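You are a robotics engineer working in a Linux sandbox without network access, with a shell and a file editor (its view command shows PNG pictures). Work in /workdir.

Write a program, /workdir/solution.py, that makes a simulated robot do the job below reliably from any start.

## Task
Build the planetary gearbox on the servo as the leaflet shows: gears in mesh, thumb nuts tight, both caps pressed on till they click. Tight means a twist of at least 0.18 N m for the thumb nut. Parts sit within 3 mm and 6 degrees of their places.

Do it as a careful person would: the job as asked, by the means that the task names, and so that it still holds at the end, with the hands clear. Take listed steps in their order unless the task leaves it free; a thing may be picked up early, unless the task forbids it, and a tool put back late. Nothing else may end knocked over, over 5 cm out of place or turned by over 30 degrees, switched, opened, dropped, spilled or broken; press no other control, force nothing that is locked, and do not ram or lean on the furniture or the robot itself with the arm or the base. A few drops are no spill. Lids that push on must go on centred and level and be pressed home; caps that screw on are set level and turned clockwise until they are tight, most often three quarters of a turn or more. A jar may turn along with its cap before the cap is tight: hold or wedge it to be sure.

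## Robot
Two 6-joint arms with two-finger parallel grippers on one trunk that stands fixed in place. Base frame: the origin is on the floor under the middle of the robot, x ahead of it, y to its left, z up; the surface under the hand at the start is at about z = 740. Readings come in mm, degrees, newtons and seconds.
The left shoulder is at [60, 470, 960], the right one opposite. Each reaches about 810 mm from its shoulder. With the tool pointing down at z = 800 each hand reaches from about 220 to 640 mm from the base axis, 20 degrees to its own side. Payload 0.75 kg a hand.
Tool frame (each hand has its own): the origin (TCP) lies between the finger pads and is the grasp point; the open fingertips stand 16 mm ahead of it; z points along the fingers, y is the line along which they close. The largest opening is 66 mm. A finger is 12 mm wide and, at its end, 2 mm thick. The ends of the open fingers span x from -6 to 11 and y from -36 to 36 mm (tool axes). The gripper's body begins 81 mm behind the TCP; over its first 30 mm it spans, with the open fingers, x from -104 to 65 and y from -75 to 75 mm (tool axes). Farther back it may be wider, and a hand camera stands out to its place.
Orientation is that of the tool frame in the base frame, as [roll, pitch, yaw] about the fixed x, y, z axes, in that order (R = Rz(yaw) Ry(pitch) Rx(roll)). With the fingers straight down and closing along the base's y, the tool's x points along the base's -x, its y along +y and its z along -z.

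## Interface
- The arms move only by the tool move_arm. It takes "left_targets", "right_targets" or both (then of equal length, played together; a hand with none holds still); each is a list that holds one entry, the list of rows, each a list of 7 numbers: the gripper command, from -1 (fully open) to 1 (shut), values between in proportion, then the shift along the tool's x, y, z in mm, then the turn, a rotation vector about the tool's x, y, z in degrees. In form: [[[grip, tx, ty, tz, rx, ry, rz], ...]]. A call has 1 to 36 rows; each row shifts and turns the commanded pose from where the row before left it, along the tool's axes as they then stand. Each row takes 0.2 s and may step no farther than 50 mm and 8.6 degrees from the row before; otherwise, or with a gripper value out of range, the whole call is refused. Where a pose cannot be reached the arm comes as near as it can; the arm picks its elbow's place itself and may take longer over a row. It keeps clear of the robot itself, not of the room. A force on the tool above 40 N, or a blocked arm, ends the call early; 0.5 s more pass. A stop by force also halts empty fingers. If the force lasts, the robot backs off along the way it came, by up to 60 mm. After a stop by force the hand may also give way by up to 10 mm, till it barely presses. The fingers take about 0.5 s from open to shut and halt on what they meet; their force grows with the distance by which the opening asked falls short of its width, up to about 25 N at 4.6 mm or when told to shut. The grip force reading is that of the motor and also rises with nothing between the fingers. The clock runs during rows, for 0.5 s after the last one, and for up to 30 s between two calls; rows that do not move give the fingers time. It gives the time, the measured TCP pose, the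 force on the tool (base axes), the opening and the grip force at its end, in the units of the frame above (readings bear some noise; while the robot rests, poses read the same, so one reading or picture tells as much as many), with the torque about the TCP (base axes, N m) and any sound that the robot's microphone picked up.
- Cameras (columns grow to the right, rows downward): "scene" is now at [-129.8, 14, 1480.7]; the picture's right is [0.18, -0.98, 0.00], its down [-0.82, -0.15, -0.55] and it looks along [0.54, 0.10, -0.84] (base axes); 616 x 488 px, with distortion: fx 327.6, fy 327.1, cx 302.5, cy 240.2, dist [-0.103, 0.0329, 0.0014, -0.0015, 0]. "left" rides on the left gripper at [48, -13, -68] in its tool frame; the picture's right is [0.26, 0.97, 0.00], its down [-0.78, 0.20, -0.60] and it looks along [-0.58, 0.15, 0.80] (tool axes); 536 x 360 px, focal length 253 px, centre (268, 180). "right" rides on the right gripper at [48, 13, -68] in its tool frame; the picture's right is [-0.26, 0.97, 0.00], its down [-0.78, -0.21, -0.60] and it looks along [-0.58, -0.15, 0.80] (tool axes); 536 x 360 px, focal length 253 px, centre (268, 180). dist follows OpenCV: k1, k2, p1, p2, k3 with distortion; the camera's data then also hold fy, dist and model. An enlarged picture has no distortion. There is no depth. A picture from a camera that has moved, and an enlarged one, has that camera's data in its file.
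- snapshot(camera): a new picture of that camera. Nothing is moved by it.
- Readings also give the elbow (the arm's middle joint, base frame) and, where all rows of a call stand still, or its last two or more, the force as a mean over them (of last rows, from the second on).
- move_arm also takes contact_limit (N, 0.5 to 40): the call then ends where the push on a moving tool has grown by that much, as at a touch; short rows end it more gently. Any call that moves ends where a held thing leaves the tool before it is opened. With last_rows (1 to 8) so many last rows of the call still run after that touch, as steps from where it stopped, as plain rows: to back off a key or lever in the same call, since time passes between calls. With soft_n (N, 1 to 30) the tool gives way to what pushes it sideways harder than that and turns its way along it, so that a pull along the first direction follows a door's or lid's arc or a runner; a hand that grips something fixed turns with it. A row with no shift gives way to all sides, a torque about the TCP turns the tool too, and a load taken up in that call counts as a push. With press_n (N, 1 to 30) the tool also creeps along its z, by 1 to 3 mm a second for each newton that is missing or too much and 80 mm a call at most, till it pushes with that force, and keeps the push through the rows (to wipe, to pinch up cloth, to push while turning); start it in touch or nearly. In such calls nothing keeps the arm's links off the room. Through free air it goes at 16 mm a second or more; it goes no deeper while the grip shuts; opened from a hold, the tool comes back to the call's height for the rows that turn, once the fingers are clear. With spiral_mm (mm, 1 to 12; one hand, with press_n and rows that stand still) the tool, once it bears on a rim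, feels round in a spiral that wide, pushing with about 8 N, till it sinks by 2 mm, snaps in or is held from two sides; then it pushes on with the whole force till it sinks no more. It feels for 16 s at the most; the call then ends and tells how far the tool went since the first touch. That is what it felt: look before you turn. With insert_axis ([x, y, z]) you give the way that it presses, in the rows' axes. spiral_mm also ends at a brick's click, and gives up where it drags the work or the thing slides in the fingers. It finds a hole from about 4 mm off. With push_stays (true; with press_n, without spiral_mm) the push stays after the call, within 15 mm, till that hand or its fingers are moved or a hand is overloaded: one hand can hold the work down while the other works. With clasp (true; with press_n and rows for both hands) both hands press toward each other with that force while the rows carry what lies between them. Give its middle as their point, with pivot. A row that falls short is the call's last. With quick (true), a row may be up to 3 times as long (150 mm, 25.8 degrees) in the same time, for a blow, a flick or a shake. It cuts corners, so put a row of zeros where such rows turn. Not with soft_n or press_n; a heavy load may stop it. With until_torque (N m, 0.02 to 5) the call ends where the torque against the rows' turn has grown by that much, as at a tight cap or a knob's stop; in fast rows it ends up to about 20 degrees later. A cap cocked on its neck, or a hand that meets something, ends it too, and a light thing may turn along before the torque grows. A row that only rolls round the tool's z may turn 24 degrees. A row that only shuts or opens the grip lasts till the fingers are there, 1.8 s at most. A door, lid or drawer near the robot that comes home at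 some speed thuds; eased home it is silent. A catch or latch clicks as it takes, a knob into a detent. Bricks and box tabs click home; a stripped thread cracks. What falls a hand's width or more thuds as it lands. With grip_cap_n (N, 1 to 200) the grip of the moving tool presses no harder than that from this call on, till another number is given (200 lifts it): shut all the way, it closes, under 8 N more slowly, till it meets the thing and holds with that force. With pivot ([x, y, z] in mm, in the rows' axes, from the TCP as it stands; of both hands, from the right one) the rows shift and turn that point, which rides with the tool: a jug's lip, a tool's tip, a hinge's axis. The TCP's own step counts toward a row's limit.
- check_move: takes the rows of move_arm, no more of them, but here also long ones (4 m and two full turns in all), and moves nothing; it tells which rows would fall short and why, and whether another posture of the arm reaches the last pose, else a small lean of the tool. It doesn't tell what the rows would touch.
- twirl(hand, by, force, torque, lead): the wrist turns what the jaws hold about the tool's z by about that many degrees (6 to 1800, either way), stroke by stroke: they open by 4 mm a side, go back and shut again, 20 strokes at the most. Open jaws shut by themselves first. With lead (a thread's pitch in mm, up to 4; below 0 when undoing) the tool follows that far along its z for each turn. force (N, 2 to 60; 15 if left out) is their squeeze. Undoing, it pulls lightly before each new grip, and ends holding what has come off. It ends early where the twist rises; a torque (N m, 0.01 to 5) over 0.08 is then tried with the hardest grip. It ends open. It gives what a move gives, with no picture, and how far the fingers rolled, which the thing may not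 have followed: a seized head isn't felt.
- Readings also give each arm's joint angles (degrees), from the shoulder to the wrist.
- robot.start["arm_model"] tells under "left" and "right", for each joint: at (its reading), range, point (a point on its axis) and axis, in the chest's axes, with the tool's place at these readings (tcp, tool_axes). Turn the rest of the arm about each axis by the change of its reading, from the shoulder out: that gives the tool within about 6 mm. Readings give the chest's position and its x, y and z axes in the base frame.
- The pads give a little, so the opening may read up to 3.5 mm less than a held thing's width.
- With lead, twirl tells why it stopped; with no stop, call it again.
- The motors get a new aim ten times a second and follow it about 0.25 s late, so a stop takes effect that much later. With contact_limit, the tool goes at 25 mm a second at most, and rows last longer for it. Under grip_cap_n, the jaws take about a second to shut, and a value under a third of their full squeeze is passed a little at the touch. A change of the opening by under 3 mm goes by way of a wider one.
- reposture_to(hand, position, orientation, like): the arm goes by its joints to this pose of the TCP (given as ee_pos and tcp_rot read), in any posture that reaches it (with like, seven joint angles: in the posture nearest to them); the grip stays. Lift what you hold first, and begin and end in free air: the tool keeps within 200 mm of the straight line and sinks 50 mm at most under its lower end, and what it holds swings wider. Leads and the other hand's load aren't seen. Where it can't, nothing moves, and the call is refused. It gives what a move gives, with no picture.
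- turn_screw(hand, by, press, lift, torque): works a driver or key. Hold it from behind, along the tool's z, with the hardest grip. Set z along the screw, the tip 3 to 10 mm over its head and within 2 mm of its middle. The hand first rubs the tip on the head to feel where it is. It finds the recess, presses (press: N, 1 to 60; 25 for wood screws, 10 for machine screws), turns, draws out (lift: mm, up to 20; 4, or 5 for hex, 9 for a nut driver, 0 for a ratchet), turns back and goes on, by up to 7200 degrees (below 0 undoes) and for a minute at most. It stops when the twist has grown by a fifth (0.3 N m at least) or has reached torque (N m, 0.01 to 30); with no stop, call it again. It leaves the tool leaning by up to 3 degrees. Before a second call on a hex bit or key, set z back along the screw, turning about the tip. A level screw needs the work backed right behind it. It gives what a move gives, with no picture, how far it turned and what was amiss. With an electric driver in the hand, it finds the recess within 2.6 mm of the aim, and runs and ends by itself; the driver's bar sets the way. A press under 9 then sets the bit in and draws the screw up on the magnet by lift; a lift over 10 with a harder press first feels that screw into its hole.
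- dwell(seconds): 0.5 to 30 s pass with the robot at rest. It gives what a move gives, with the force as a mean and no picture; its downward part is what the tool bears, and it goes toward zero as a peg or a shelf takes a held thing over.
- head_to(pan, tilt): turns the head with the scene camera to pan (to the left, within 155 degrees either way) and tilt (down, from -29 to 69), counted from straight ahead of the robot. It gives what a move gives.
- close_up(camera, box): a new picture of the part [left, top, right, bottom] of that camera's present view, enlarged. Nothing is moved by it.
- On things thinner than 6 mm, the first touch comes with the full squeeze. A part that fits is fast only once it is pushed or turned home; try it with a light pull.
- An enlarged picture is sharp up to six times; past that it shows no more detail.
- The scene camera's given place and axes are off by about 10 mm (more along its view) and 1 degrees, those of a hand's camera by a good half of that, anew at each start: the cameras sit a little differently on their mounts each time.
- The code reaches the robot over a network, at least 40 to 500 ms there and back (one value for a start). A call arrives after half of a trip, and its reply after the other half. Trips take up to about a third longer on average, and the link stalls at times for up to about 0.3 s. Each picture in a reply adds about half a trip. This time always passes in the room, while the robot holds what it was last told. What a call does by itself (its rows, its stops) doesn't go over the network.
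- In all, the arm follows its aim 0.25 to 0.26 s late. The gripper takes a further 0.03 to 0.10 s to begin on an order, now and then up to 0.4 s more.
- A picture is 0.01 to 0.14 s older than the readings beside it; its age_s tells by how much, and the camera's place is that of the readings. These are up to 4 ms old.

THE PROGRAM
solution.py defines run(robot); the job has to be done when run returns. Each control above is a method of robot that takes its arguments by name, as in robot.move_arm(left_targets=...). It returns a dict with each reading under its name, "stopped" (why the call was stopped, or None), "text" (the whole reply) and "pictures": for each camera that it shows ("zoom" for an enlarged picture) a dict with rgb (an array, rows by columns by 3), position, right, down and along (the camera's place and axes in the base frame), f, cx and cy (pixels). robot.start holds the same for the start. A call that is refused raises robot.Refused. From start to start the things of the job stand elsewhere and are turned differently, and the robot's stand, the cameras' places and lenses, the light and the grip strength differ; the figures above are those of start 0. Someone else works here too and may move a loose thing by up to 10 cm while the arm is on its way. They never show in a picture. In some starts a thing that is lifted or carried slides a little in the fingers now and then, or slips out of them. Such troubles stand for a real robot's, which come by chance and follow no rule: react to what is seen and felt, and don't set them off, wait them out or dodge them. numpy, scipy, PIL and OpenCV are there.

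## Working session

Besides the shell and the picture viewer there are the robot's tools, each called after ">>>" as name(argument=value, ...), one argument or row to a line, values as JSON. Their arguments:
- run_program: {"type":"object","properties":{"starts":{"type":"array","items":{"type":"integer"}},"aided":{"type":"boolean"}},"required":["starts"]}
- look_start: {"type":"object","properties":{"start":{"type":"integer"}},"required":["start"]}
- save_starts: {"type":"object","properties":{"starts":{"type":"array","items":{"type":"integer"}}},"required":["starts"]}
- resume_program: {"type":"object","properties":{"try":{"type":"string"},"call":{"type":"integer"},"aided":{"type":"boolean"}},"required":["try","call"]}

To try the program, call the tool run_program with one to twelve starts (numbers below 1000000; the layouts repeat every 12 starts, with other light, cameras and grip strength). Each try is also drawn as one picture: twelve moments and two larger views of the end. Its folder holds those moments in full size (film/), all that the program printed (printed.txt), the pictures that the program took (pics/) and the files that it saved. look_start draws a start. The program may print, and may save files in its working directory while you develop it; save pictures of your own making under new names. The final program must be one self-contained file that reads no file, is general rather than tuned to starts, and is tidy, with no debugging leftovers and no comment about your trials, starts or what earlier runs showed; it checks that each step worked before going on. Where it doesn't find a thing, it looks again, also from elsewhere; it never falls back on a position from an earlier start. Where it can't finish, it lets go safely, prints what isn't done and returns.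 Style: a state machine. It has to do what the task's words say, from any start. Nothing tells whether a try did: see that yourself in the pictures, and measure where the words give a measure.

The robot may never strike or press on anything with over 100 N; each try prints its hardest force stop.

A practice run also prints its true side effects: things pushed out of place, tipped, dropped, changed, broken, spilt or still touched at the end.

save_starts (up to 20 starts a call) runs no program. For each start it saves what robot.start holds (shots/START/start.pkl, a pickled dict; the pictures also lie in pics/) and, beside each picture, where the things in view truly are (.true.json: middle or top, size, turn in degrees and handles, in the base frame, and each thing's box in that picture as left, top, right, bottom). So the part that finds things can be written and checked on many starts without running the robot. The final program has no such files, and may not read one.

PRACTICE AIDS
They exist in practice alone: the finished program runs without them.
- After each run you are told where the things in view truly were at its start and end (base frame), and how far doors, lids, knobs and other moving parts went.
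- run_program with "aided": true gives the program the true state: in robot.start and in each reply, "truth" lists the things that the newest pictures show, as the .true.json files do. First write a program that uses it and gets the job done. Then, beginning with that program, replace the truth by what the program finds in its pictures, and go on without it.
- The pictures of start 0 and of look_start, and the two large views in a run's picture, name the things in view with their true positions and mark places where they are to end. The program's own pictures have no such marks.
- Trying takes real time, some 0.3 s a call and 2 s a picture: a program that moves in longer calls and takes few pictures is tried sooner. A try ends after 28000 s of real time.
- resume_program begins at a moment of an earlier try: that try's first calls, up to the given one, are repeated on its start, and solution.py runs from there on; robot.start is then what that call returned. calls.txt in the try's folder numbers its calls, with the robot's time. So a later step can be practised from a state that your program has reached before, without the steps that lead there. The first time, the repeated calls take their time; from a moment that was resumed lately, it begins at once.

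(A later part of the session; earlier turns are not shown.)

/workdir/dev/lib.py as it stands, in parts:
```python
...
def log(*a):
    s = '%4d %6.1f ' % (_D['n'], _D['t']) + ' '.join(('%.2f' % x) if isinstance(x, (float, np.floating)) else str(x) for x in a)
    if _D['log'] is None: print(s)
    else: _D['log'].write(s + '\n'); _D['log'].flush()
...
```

```bash
cd /workdir/dev; cat > ev.sh <<'EOF'
#!/bin/bash
# ev.sh RUN : events of each start
for d in /workdir/runs/$1*; do echo "#### $d $(tail -1 $d/log.txt)"; grep "INJECT\|TROUBLE\|SKIP\|rethink\|hunt\|hindr\|left the tool\|stopped\|REFUSED\|Error\|== tow\|== press\|== retake" $d/log.txt | grep -v "torque" | sed 's/  */ /g' | awk '{$2=""; print}' | cut -c1-${W:-150}; done
EOF
chmod +x ev.sh; ./ev.sh 027_start11
```

```text
#### /workdir/runs/027_start112 1311 2500.3 real 4823 s, cpu 278 s
67  TROUBLE the spacer sleeve is not where it was seen
83  rethink the spacer sleeve lies otherwise than it seemed
86  TROUBLE the spacer sleeve is not where it was seen
158  INJECT flanged bush [482.23 186.78 873.77] servo dist 25.71 lean 0.14
158  TROUBLE test drop
169  TROUBLE the flanged bush is not on its post
188  hunt 0.85 161.72 [482.09 186.13 808.53] 0.48 [('flanged b', [320.0, 189.0, 751.0], 0, -115.0), ('flanged b', [475.0, 190.0, 808.0], 0, -116.0), (
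192  hunt 0.88 170.38 [481.05 186.71 811.04] 0.91 [('flanged b', [320.0, 189.0, 751.0], 0, -115.0), ('flanged b', [475.0, 190.0, 808.0], 0, -116.0), (
223  INJECT flanged bush [396.44 212.93 873.92] servo dist 69.66 lean 0.20
223  TROUBLE test drop
234  TROUBLE the flanged bush is not on its post
337  INJECT planet gear [470.83 252.19 874.02] servo dist 45.38 lean 0.35
337  TROUBLE test drop
348  TROUBLE the planet gear is not on its post
367  hunt 0.60 107.39 [472.98 241.51 818.71] 52.18 [('planet ge', [488.0, 209.0, 809.0], 0, -97.0), ('planet ge', [657.0, 117.0, 760.0], 0, 73.0), ('p
371  hunt 0.56 108.62 [475.35 242.66 811.63] 39.58 [('planet ge', [488.0, 209.0, 809.0], 0, -97.0), ('planet ge', [657.0, 117.0, 760.0], 0, 73.0), ('p
382  TROUBLE the left hand is held off its aim
399  TROUBLE there is no clear way for the hand
411  TROUBLE there is no clear way for the hand
411  SKIP planet gear [] [('planet ge', [489.0, 209.0, 809.0], 0, -97.0), ('planet ge', [658.0, 118.0, 760.0], 0, 73.0), ('planet ge', [466.0, 244.0, 
496  == press
517  INJECT spacer sleeve [291.32 36.71 793.19] servo dist 244.20 lean 0.60
517  TROUBLE test drop
535  hunt 0.29 19.83 [505.88 190.76 808.78] 23.97 [('spacer sl', [378.0, 218.0, 747.0], 90, 108.0), ('spacer sl', [284.0, 37.0, 755.0], 0, 151.0), ('s
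539  hunt 0.41 38.51 [385.19 203.61 791.05] 15.31 [('spacer sl', [378.0, 218.0, 747.0], 90, 108.0), ('spacer sl', [284.0, 37.0, 755.0], 0, 151.0), ('s
602  hindrances spacer sleeve [402.39 242.83 754.93] [] True
636  rethink the spacer sleeve lies otherwise than it seemed
682  TROUBLE the spacer sleeve is not on its post
701  hunt 0.56 68.11 [548. 164.04 815.86] 27.58 [('spacer sl', [540.0, 166.0, 808.0], 0, -174.0), ('spacer sl', [549.0, 262.0, 808.0], 0, 78.0), ('spa
705  hunt 0.77 127.64 [549.62 163.73 802.98] 0.77 [('spacer sl', [540.0, 166.0, 808.0], 0, -174.0), ('spacer sl', [549.0, 262.0, 808.0], 0, 78.0), ('s
708  rethink the spacer sleeve lies otherwise than it seemed
724  INJECT spacer sleeve [526.42 152.11 864.77] servo dist 64.71 lean 0.46
724  TROUBLE test drop
735  TROUBLE the spacer sleeve is not on its post
753  hunt 0.31 23.90 [534.53 177.81 815.87] 31.25 [('spacer sl', [519.0, 125.0, 757.0], 90, 177.0), ('spacer sl', [549.0, 260.0, 808.0], 0, 76.0), ('s
757  hunt 0.34 27.04 [531.56 252.6 797.18] 24.63 [('spacer sl', [519.0, 125.0, 757.0], 90, 177.0), ('spacer sl', [549.0, 260.0, 808.0], 0, 76.0), ('sp
769  hindrances spacer sleeve [525.23 123.68 756.47] ['thumb nut'] True
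799  hindrances spacer sleeve [454.8 381.03 763.93] [] True
841  hunt 0.36 30.22 [566.58 290.3 817.77] 28.64 [('spacer sl', [547.0, 118.0, 757.0], 90, 172.0), ('spacer sl', [577.0, 389.0, 808.0], 0, 97.0), ('sp
845  hunt 0.52 63.13 [577.78 347.8 814.89] 31.34 [('spacer sl', [547.0, 118.0, 757.0], 90, 172.0), ('spacer sl', [577.0, 389.0, 808.0], 0, 97.0), ('sp
848  TROUBLE the spacer sleeve is not where it was seen
874  hunt 0.42 42.99 [577.04 339.77 797.95] 21.04 [('spacer sl', [547.0, 118.0, 757.0], 90, 172.0), ('spacer sl', [577.0, 389.0, 808.0], 0, 97.0), ('s
878  hunt 0.44 45.53 [571.95 335.64 849.38] 24.84 [('spacer sl', [547.0, 118.0, 757.0], 90, 172.0), ('spacer sl', [577.0, 389.0, 808.0], 0, 97.0), ('s
881  TROUBLE the spacer sleeve is not where it was seen
881  SKIP spacer sleeve [] [('spacer sl', [547.0, 118.0, 757.0], 90, 172.0), ('spacer sl', [577.0, 389.0, 808.0], 0, 97.0), ('spacer sl', [485.0, 329.
885  hindrances cover [638.82 -74.53 759.16] ['thumb nut'] False
903  INJECT thumb nut [ 529.82 -156.33 805.73] servo dist 486.33 lean 0.05
903  TROUBLE test drop
917  hindrances cover [638.84 -74.52 759.13] ['thumb nut'] False
933  hindrances cover [638.84 -74.52 759.13] [] False
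933  == tow
957  hindrances cover [634.63 -66.92 759.21] [] False
957  == tow
980  hindrances cover [629.78 -54.51 759.11] [] False
980  TROUBLE the cover cannot be brought within reach
992  hindrances cover [629.79 -54.51 759.11] [] False
992  TROUBLE the cover cannot be brought within reach
1004  hindrances cover [629.79 -54.51 759.11] [] False
1004  TROUBLE the cover cannot be brought within reach
1028  hunt 0.13 5.78 [557.11 359.28 805.63] 30.48 [('gearbox c', [624.0, -51.0, 760.0], 0, 88.0)]
1032  hunt 0.16 13.53 [538.22 377.88 790.98] 27.13 [('gearbox c', [624.0, -51.0, 760.0], 0, 88.0)]
1081  TROUBLE no cover is to be seen
1081  SKIP cover [] [('gearbox c', [624.0, -51.0, 760.0], 0, 88.0)]
1177  INJECT thumb nut [375.09 219.79 866.92] servo dist 201.42 lean 0.37
1177  TROUBLE test drop
1274  INJECT encoder cap [379. 29.33 871.82] servo dist 185.40 lean 0.25
1274  TROUBLE test drop
#### /workdir/runs/027_start113 1042 1667.7 real 3219 s, cpu 174 s
91  INJECT ring gear [571.94 278.27 862.93] servo dist 143.47 lean 0.23
91  TROUBLE test drop
216  INJECT planet gear [469.01 247.22 871.53] servo dist 60.15 lean 0.33
216  TROUBLE test drop
227  TROUBLE the planet gear is not on its post
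246  hunt 0.17 8.39 [437.98 157.65 797.27] 88.77 [('planet ge', [481.0, 366.0, 760.0], 0, 78.0), ('planet ge', [473.0, 273.0, 763.0], 127, -32.0), ('p
250  hunt 0.18 5.38 [454.95 241.37 844.27] 122.55 [('planet ge', [481.0, 366.0, 760.0], 0, 78.0), ('planet ge', [473.0, 273.0, 763.0], 127, -32.0), ('
280  INJECT planet gear [449.11 213.46 873.33] servo dist 28.10 lean 0.06
280  TROUBLE test drop
291  TROUBLE the planet gear is not on its post
310  hunt 0.80 182.31 [482.52 206.46 808.98] 90.86 [('planet ge', [447.0, 212.0, 809.0], 0, -149.0), ('planet ge', [473.0, 273.0, 763.0], 127, -32.0),
314  hunt 0.80 122.29 [481.1 206.34 815.19] 90.06 [('planet ge', [447.0, 212.0, 809.0], 0, -149.0), ('planet ge', [473.0, 273.0, 763.0], 127, -32.0), 
325  TROUBLE the left hand is held off its aim
351  TROUBLE the left hand is held off its aim
413  rethink the planet gear lies otherwise than it seemed
413  hindrances planet gear [471.44 275.75 761.23] ['spacer sleeve'] False
413  hindrances spacer sleeve [497.26 272.47 761.52] ['planet gear'] False
413  hindrances planet gear [471.44 275.75 761.23] ['spacer sleeve'] False
413  TROUBLE the planet gear cannot be brought within reach
426  hindrances planet gear [471.44 275.75 761.23] ['spacer sleeve'] False
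426  hindrances spacer sleeve [497.26 272.47 761.52] ['planet gear'] False
426  hindrances planet gear [471.44 275.75 761.23] ['spacer sleeve'] False
426  TROUBLE the planet gear cannot be brought within reach
437  hindrances planet gear [471.44 275.75 761.23] ['spacer sleeve'] False
437  hindrances spacer sleeve [497.26 272.47 761.52] ['planet gear'] False
437  hindrances planet gear [471.44 275.75 761.23] ['spacer sleeve'] False
437  TROUBLE the planet gear cannot be brought within reach
448  hindrances planet gear [471.44 275.75 761.23] ['spacer sleeve'] False
448  hindrances spacer sleeve [497.26 272.47 761.52] ['planet gear'] False
448  hindrances planet gear [471.44 275.75 761.23] ['spacer sleeve'] False
448  TROUBLE the planet gear cannot be brought within reach
458  hindrances planet gear [471.44 275.75 761.23] ['spacer sleeve'] False
458  hindrances spacer sleeve [497.26 272.47 761.52] ['planet gear'] False
458  hindrances planet gear [471.44 275.75 761.23] ['spacer sleeve'] False
458  TROUBLE the planet gear cannot be brought within reach
458  SKIP planet gear [] [('planet ge', [448.0, 211.0, 809.0], 0, -152.0), ('planet ge', [473.0, 273.0, 763.0], 127, -32.0), ('planet ge', [447.0, 159
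470  INJECT sun gear [599.42 271.1 796.93] servo dist 161.18 lean 0.49
470  TROUBLE test drop
527  == press
639  INJECT cover [350.53 -5.36 792.36] servo dist 222.17 lean 0.12
639  TROUBLE test drop
657  hunt 0.18 9.66 [433.92 191.42 802.24] 27.66 [('gearbox c', [343.0, -8.0, 756.0], 4, -52.0)]
661  hunt 0.06 0.54 [444.98 199.73 788.2 ] 33.44 [('gearbox c', [343.0, -8.0, 756.0], 4, -52.0)]
858  INJECT thumb nut [433.54 -30.71 802.86] servo dist 223.73 lean 0.32
858  TROUBLE test drop
919  rethink the encoder cap lies otherwise than it seemed
922  rethink the encoder cap lies otherwise than it seemed
979  INJECT encoder cap [519.83 137.9 868.46] servo dist 4.70 lean 0.21
979  TROUBLE test drop
989  TROUBLE the encoder cap is not on its post
1006  hunt 0.86 271.48 [510.19 130.89 842.63] 34.67 []
1010  hunt 0.88 274.80 [510.54 132.28 842.86] 35.74 []
1031  == press
#### /workdir/runs/027_start115 1060 1813.5 real 3301 s, cpu 183 s
77  INJECT spacer sleeve [483.22 369.7 802.74] servo dist 230.52 lean 0.35
77  TROUBLE test drop
213  hindrances flanged bush [680.88 64.61 757.89] [] False
213  == tow
249  INJECT flanged bush [524.43 159.39 794.11] servo dist 123.47 lean 0.29
249  TROUBLE test drop
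325  INJECT planet gear [464.69 297.91 873.02] servo dist 27.05 lean 0.26
325  TROUBLE test drop
336  TROUBLE the planet gear is not on its post
355  hunt 0.65 136.47 [461.77 297.23 813.66] 30.36 [('planet ge', [457.0, 297.0, 815.0], 31, 141.0), ('planet ge', [673.0, 455.0, 756.0], 19, 73.0), (
359  hunt 0.68 148.35 [461.1 297.89 814.77] 28.52 [('planet ge', [457.0, 297.0, 815.0], 31, 141.0), ('planet ge', [673.0, 455.0, 756.0], 19, 73.0), ('
384  rethink the planet gear lies otherwise than it seemed
450  TROUBLE the magnet cap is not where it was seen
474  INJECT magnet cap [464.84 278.18 865.35] servo dist 9.86 lean 0.19
474  TROUBLE test drop
485  TROUBLE the magnet cap is not on its post
503  hunt 0.90 139.29 [459.39 295.65 801.07] 14.89 [('magnet ca', [454.0, 297.0, 803.0], 0, 103.0)]
507  hunt 0.75 109.30 [459.4 298.17 802.5 ] 1.19 [('magnet ca', [454.0, 297.0, 803.0], 0, 103.0)]
510  rethink the magnet cap lies otherwise than it seemed
510  hindrances magnet cap [460.16 295.7 797.97] [] False
510  TROUBLE the magnet cap cannot be brought within reach
525  hindrances magnet cap [460.16 295.7 797.97] [] False
525  TROUBLE the magnet cap cannot be brought within reach
525  SKIP magnet cap [] [('magnet ca', [454.0, 297.0, 803.0], 0, 103.0)]
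645  INJECT cover [397.78 213.75 873.58] servo dist 94.11 lean 0.54
645  TROUBLE test drop
656  TROUBLE the cover is not on its post
673  hunt 0.00 0.00 [484.98 240.22 790.27] 28.61 [('gearbox c', [339.0, 190.0, 756.0], 4, -39.0)]
677  hunt 0.00 0.00 [459.67 297.58 785.7 ] 27.23 [('gearbox c', [339.0, 190.0, 756.0], 4, -39.0)]
726  TROUBLE no cover is to be seen
750  hunt 0.00 0.00 [450.77 251.37 787.78] 25.86 [('gearbox c', [339.0, 190.0, 756.0], 4, -39.0)]
754  hunt 0.06 0.33 [451.11 296.07 790.65] 30.50 [('gearbox c', [339.0, 190.0, 756.0], 4, -39.0)]
923  rethink the thumb nut lies otherwise than it seemed
983  INJECT encoder cap [375.95 -17.21 801.8 ] servo dist 305.12 lean 0.33
983  TROUBLE test drop
1049  == press
#### /workdir/runs/027_start119 1412 2147.3 real 4002 s, cpu 261 s
180  INJECT flanged bush [428.78 128.78 872.66] servo dist 72.94 lean 0.13
180  TROUBLE test drop
191  TROUBLE the flanged bush is not on its post
256  INJECT planet gear [299.62 243.93 871.65] servo dist 173.89 lean 0.51
256  TROUBLE test drop
298  rethink the planet gear lies otherwise than it seemed
314  INJECT planet gear [453.06 236.78 869.78] servo dist 47.36 lean 1.69
314  TROUBLE test drop
325  TROUBLE the planet gear is not on its post
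343  hunt 0.13 4.86 [453.21 157.74 795.71] 85.42 [('planet ge', [498.0, 191.0, 809.0], 0, 173.0), ('planet ge', [185.0, 198.0, 757.0], 90, 41.0), ('pl
347  hunt 0.11 3.90 [447.75 225.54 796.79] 87.41 [('planet ge', [498.0, 191.0, 809.0], 0, 173.0), ('planet ge', [185.0, 198.0, 757.0], 90, 41.0), ('pl
402  hunt 0.19 10.50 [444.13 165.78 806.95] 90.81 [('planet ge', [498.0, 191.0, 809.0], 0, 174.0), ('planet ge', [193.0, 205.0, 757.0], 90, 41.0), ('p
406  hunt 0.09 2.32 [455.77 165.75 787.31] 90.61 [('planet ge', [498.0, 191.0, 809.0], 0, 174.0), ('planet ge', [193.0, 205.0, 757.0], 90, 41.0), ('pl
455  TROUBLE no planet gear is to be seen
481  hunt 0.15 6.81 [446.85 177.13 825.36] 89.33 [('planet ge', [498.0, 191.0, 809.0], 0, 174.0), ('planet ge', [193.0, 205.0, 757.0], 90, 41.0), ('pl
485  hunt 0.08 1.44 [457.6 166.06 787.11] 94.19 [('planet ge', [498.0, 191.0, 809.0], 0, 174.0), ('planet ge', [193.0, 205.0, 757.0], 90, 41.0), ('pla
534  TROUBLE no planet gear is to be seen
559  hunt 0.15 6.63 [445.36 170.6 810.5 ] 88.86 [('planet ge', [498.0, 191.0, 809.0], 0, 174.0), ('planet ge', [193.0, 205.0, 757.0], 90, 41.0), ('pla
563  hunt 0.06 1.18 [457.06 165.04 789.75] 91.18 [('planet ge', [498.0, 191.0, 809.0], 0, 174.0), ('planet ge', [193.0, 205.0, 757.0], 90, 41.0), ('pl
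612  TROUBLE no planet gear is to be seen
637  hunt 0.14 6.13 [445.17 169.89 808.94] 89.38 [('planet ge', [498.0, 191.0, 809.0], 0, 174.0), ('planet ge', [193.0, 205.0, 757.0], 90, 41.0), ('pl
641  hunt 0.08 1.95 [456.17 165.71 788.39] 92.27 [('planet ge', [498.0, 191.0, 809.0], 0, 174.0), ('planet ge', [193.0, 205.0, 757.0], 90, 41.0), ('pl
690  TROUBLE no planet gear is to be seen
715  hunt 0.15 6.71 [442.95 159.59 795.83] 88.50 [('planet ge', [498.0, 191.0, 809.0], 0, 174.0), ('planet ge', [193.0, 205.0, 757.0], 90, 41.0), ('pl
719  hunt 0.07 1.61 [456.27 165.45 786.08] 88.00 [('planet ge', [498.0, 191.0, 809.0], 0, 174.0), ('planet ge', [193.0, 205.0, 757.0], 90, 41.0), ('pl
768  TROUBLE no planet gear is to be seen
768  SKIP planet gear [] [('planet ge', [498.0, 191.0, 809.0], 0, 174.0), ('planet ge', [193.0, 205.0, 757.0], 90, 41.0), ('planet ge', [453.0, 218.0,
855  == press
951  INJECT cover [387.92 -28.34 793.92] servo dist 232.95 lean 0.48
951  TROUBLE test drop
969  hunt 0.08 2.06 [465.96 191.33 794.73] 21.37 [('gearbox c', [391.0, -27.0, 763.0], 3, -149.0)]
973  hunt 0.04 0.40 [455.96 230.18 785.82] 29.96 [('gearbox c', [391.0, -27.0, 763.0], 3, -149.0)]
1096  TROUBLE the thumb nut is not on its post
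1113  hunt 0.56 54.36 [493.4 255.06 828.96] 10.18 [('thumb nut', [484.0, -183.0, 756.0], 0, 146.0), ('thumb nut', [428.0, 92.0, 756.0], 0, 144.0)]
1117  hunt 0.74 136.88 [492.71 257.89 830.41] 2.24 [('thumb nut', [484.0, -183.0, 756.0], 0, 146.0), ('thumb nut', [428.0, 92.0, 756.0], 0, 144.0)]
1127  >> move_arm stopped in row 30 (left hand): the held thing left the tool; the commanded pose is now the measured one
1127  TROUBLE the left arm was stopped on its way
1139  TROUBLE the thumb nut is not on its post
1156  hunt 0.57 57.99 [491.69 266.07 827.53] 11.25 [('thumb nut', [484.0, -183.0, 756.0], 0, 147.0), ('thumb nut', [428.0, 92.0, 756.0], 0, 144.0)]
1160  hunt 0.75 140.87 [491.4 269.33 830.58] 2.08 [('thumb nut', [484.0, -183.0, 756.0], 0, 147.0), ('thumb nut', [428.0, 92.0, 756.0], 0, 144.0)]
1163  rethink the thumb nut lies otherwise than it seemed
1166  rethink the thumb nut lies otherwise than it seemed
1178  TROUBLE the servo is not where it was
1180  >> move_arm stopped in row 4 (left hand): the held thing left the tool; the commanded pose is now the measured one
1180  TROUBLE the left arm was stopped on its way
1180  SKIP thumb nut [] [('thumb nut', [484.0, -183.0, 756.0], 0, 147.0), ('thumb nut', [428.0, 92.0, 756.0], 0, 144.0)]
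1196  INJECT thumb nut [421.82 122.51 862.86] servo dist 97.11 lean 0.32
1196  TROUBLE test drop
1208  TROUBLE the thumb nut is not on its post
1256  INJECT thumb nut [ 447.02 -130.69 801.32] servo dist 350.93 lean 0.24
1256  TROUBLE test drop
1328  INJECT encoder cap [304.39 -44.54 790.6 ] servo dist 304.52 lean 0.06
1328  TROUBLE test drop
1401  == press
```

```bash
cd /workdir/dev; wc -l src/*; ls /workdir/runs | tail -20
```

```text
    26 src/00_head.py
    76 src/10_geom.py
   279 src/20_vision.py
   127 src/30_parts.py
   236 src/40_arm.py
    91 src/50_calib.py
   214 src/60_bench.py
   176 src/70_plan.py
   406 src/80_cell.py
   288 src/85_fit.py
   232 src/90_job.py
  2151 total
022_start7
025_start112
025_start113
025_start115
025_start117
025_start119
025_start120
025_start121
025_start122
025_start123
025_start126
025_start128
025_start130
026_start119
027_start112
027_start113
027_start115
027_start119
027_start121
027_start130
```

```bash
cd /workdir/dev; cat src/90_job.py
```

```text
# ---------------------------------------------------------------- the job

class Job(Fitter):
    """The state machine. Each state is a method `on_<name>` that returns the name of the next one."""

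    def __init__(self, robot):
        super().__init__(robot)
        self.todo = list(SEATS)
        self.faults = []
        self.home = self.goal = self.cramped = self.grasp = self.after_pick = self.yaw = self.height = None
        self.rounds = self.setbacks = self.retries = self.shifts = self.tows = self.twist = 0
        self.brought = False

    def run(self, state="calibrate"):
        while state != "end":
            checkpoint(self, state)  #D
            try:
                state = getattr(self, "on_" + state)()
            except Rethink as news:
                log("rethink", news)  #D
                state = "end" if state == "give_up" else "decide"
            except Exception as trouble:
                log("TROUBLE", trouble if isinstance(trouble, Trouble) else _tb.format_exc())  #D
                self.setbacks += 1
                state = "end" if state == "give_up" else "recover" if self.setbacks < 9 else "give_up"
                if state != "recover":
                    self.faults.append(str(trouble))
        for fault in self.faults + [f"a {seat.kind.name} is not fitted" for seat in self.todo]:
            print("Not done:", fault)

    @property
    def seat(self):
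        return self.todo[0]

    def on_calibrate(self):
        self.calibrate()
        self.home = self.servo[:3, 3]
        return "survey"

    def on_survey(self):
        self.survey()
        return "decide"

    def on_decide(self):
        if not self.todo:
            return "finish"
        kind = self.seat.kind
        self.rounds += 1
        if self.rounds > 40:
            self.faults.append(f"the {kind.name} cannot be taken in a useful way")
            return "give_up"
        self.goal = self.servo_goal()
        self.reserved = [] if self.goal is None else self.lane(self.goal)
        for arm in self.arms:
            if arm.held:
                ready = arm is self.left and arm.held.kind is kind and arm.held.pose[2, 2] < -0.96
                return "line_up" if ready and self.goal is None and self.setbacks % 3 != 2 else "land"
        parts = [part for part in self.parts if self.aboard(part)] or self.likeliest(kind)
        direct = [grasp for part in parts if part.kind is kind
                  for grasp in grasps(self.left, part, self.space_round(part), [0])[:1] if grasp.cost < 25]
        if self.goal is not None and (direct or self.cramped or kind is not ENCODER):
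            blockers = [part for part in self.in_the_way(self.reserved) if part is not self.cramped]
            return self.ferry(blockers) if blockers else "shift"
        if direct:
            self.grasp, self.after_pick = min(direct, key=lambda grasp: grasp.cost - 10 * grasp.part.score), "line_up"
            return "pick"
        if not parts:
            return "search"
        spots, rooms = self.spots(parts[0])
        if rooms.min(axis=0).max() < 16:
            spot = spots[np.argmin((rooms < 20).sum(axis=0) + 0.002 * norm(spots - parts[0].middle, axis=1))]
            self.reserved.append((spot, kind.radius + 20))
            return self.ferry([part for part in self.in_the_way(self.reserved[-1:]) if part is not parts[0]] or parts)
        return self.ferry(parts)

    def servo_goal(self):
        """Where the servo has to be slid before the next seat is filled, or None. For the last one it goes back home."""
        foot = self.servo[:3, 3]
        if self.cramped:
            return self.working_place(self.cramped)
        if self.seat.kind is ENCODER:
            inward = np.r_[(self.left.shoulder - self.home)[:2], 0] / self.left.distance(self.home)
            goal = self.home + inward * max(0, self.left.distance(self.home) - 570)
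            astray = norm((goal - foot)[:2]) > 15 and self.shifts < 3
            return goal if astray or self.left.distance(foot) > 586 else None
        early = not self.mounted and self.shifts < 2
        if self.stud_reach(foot) > 586 or early and any(self.clearance(part, foot[None])[0] < 82 for part in self.far_parts()):
            return self.working_place() if self.goal is None else self.goal
        return None

    def ferry(self, parts, depth=0):
        """Sets out to move the first of some parts that can be moved, else to clear the way to one of them."""
        for part in parts:
            plan = self.plan_ferry(part)
            if plan:
                self.grasp, self.after_pick = plan[1], "land"
                return "pick"
        for part in parts:
            others, barred = self.hindrances(part) or ([], False)
            log("hindrances", part.kind.name, part.middle, [other.kind.name for other in others], barred)  #D
            if barred and not self.cramped:
                self.cramped = part
                return "decide"
            if others and depth < 2:
                return self.ferry(others, depth + 1)
            if self.left.distance(part.middle) > 715 and self.bench.inland(part.middle) > 0 and self.tows < 2 and part.score > 0.45:
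                self.goal = self.servo[:3, 3] + np.r_[polar(16, bearing(self.left.shoulder - part.middle)), 0]
                return "tow"
        self.ghosts.append(parts[0])
        raise Trouble(f"the {parts[0].kind.name} cannot be brought within reach")

    def on_search(self):
        """Looks for a part that has been lost or is not yet found: over the bench, on the servo, then from close by."""
        kind, self.lost = self.lost or self.seat.kind, None
        self.survey()
        if sum(part.score > 0.45 for part in self.likeliest(kind)) < self.missing(kind):
            self.hunt(kind)
        if not self.likeliest(self.seat.kind) and not self.sweep(self.seat.kind):
            raise Trouble(f"no {self.seat.kind.name} is to be seen")
        return "decide"

    def on_shift(self):
        goal, self.goal, self.cramped = self.goal, None, None
        self.shifts += 1
        self.shift_servo(goal)
        return "survey"

    def on_tow(self):
        """Draws the board a little nearer, with all that is on it, for a part that is beyond both hands."""
        goal, self.goal = self.goal, None
        self.tows += 1
        self.shift_servo(goal, with_board=True)
        self.parts = [part for part in self.parts if self.aboard(part)]
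        return "survey"

    def on_pick(self):
        log("grasp", self.grasp.arm.side, self.grasp.part.kind.name, self.grasp.part.middle, self.grasp.yaw, self.grasp.tilt, self.grasp.cost, self.after_pick)  #D
        self.pick(self.grasp)
        return self.after_pick

    def on_land(self):
        self.put_down(self.left if self.left.held else self.right)
        return "decide"

    def on_line_up(self):
        self.left.clicked, self.brought, self.twist = False, True, 0
        self.yaw = self.line_up(self.left, self.seat)
        return "start_nut" if self.seat.kind is NUT else "lower"

    def on_lower(self):
        arm, seat = self.left, self.seat
        self.work_down(arm, seat, self.yaw)
        if self.foot(arm)[2] > max(seat.entry - 4, seat.height + 2.5):
            raise Trouble(f"the {seat.kind.name} does not go on")
        self.let_go(arm, seat.kind.waist)
        return "check"

    def on_start_nut(self):
        self.height = self.start_nut(self.left, self.seat, self.yaw, 1.5 * bool(self.setbacks))
        if self.height is None:
            raise Trouble("the thumb nut does not catch its thread")
        return "screw"

    def on_screw(self):
        arm, seat = self.left, self.seat
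        self.twist = self.tighten(arm, seat) if self.run_down(arm, seat, self.height) else 0
        self.let_go(arm, NUT.waist)
        return "check"

    def on_check(self):
        arm, seat = self.left, self.seat
        rise = self.see_seated(arm, seat)
        log(truth("servo"), truth(seat.kind.name))  #D
        if rise is None:
            self.brought, self.lost = False, seat.kind
            raise Trouble(f"the {seat.kind.name} is not on its post")
        self.height = seat.height + rise
        capped = seat.kind in (MAGNET, ENCODER)
        if rise > 2 and not (capped and arm.clicked) or capped and not arm.clicked or seat.kind is NUT and self.twist < TIGHT:
            self.retries += 1
            if self.retries < 4:
                return "press" if capped and rise < 7 else "retake"
            self.faults.append(f"a {seat.kind.name} may not be home")
        self.mounted.append((seat.kind, seat.point()))
        self.todo.pop(0)
        self.rounds = self.setbacks = self.retries = self.shifts = 0
        self.brought, self.lost = False, None
        return "decide"

    def on_retake(self):
        self.retake(self.left, self.seat, self.height)
        return "screw" if self.seat.kind is NUT else "lower"

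    def on_press(self):
        self.press_cap(self.left, self.seat, self.height)
        return "check"

    def on_recover(self):
        """Gets both hands clear, keeping hold of a part that is still in the fingers."""
        if self.bench is None:
            return "calibrate"
        self.cramped = self.goal = None
        for arm in self.arms:
            self.withdraw(arm)
        self.brought &= not self.left.held and norm(self.left.tool[:2, 3] - self.servo[:2, 3]) < 130
        return "revisit" if self.brought else "search" if self.lost else "survey"

    def on_revisit(self):
        """Goes back over the seat to see whether the part that has left the hand is on it."""
        arm, seat = self.left, self.seat
        self.park(arm)
        self.track_servo()
        arm.grip = 1 - 2 * min(seat.kind.waist + 14, OPEN_WIDTH) / OPEN_WIDTH
        self.travel(arm, arm.within_reach(arm.stance(place(self.servo, seat.point(max(seat.entry, 80) + 48)))))
        return "check"

    def on_finish(self):
        for arm in self.arms:
            self.park(arm)
        return "end"

    def on_give_up(self):
        for arm in self.arms if self.bench else ():
            self.withdraw(arm)
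            if arm.held:
                self.put_down(arm)
            self.park(arm)
        return "end"


def run(robot):
    Job(robot).run()
```

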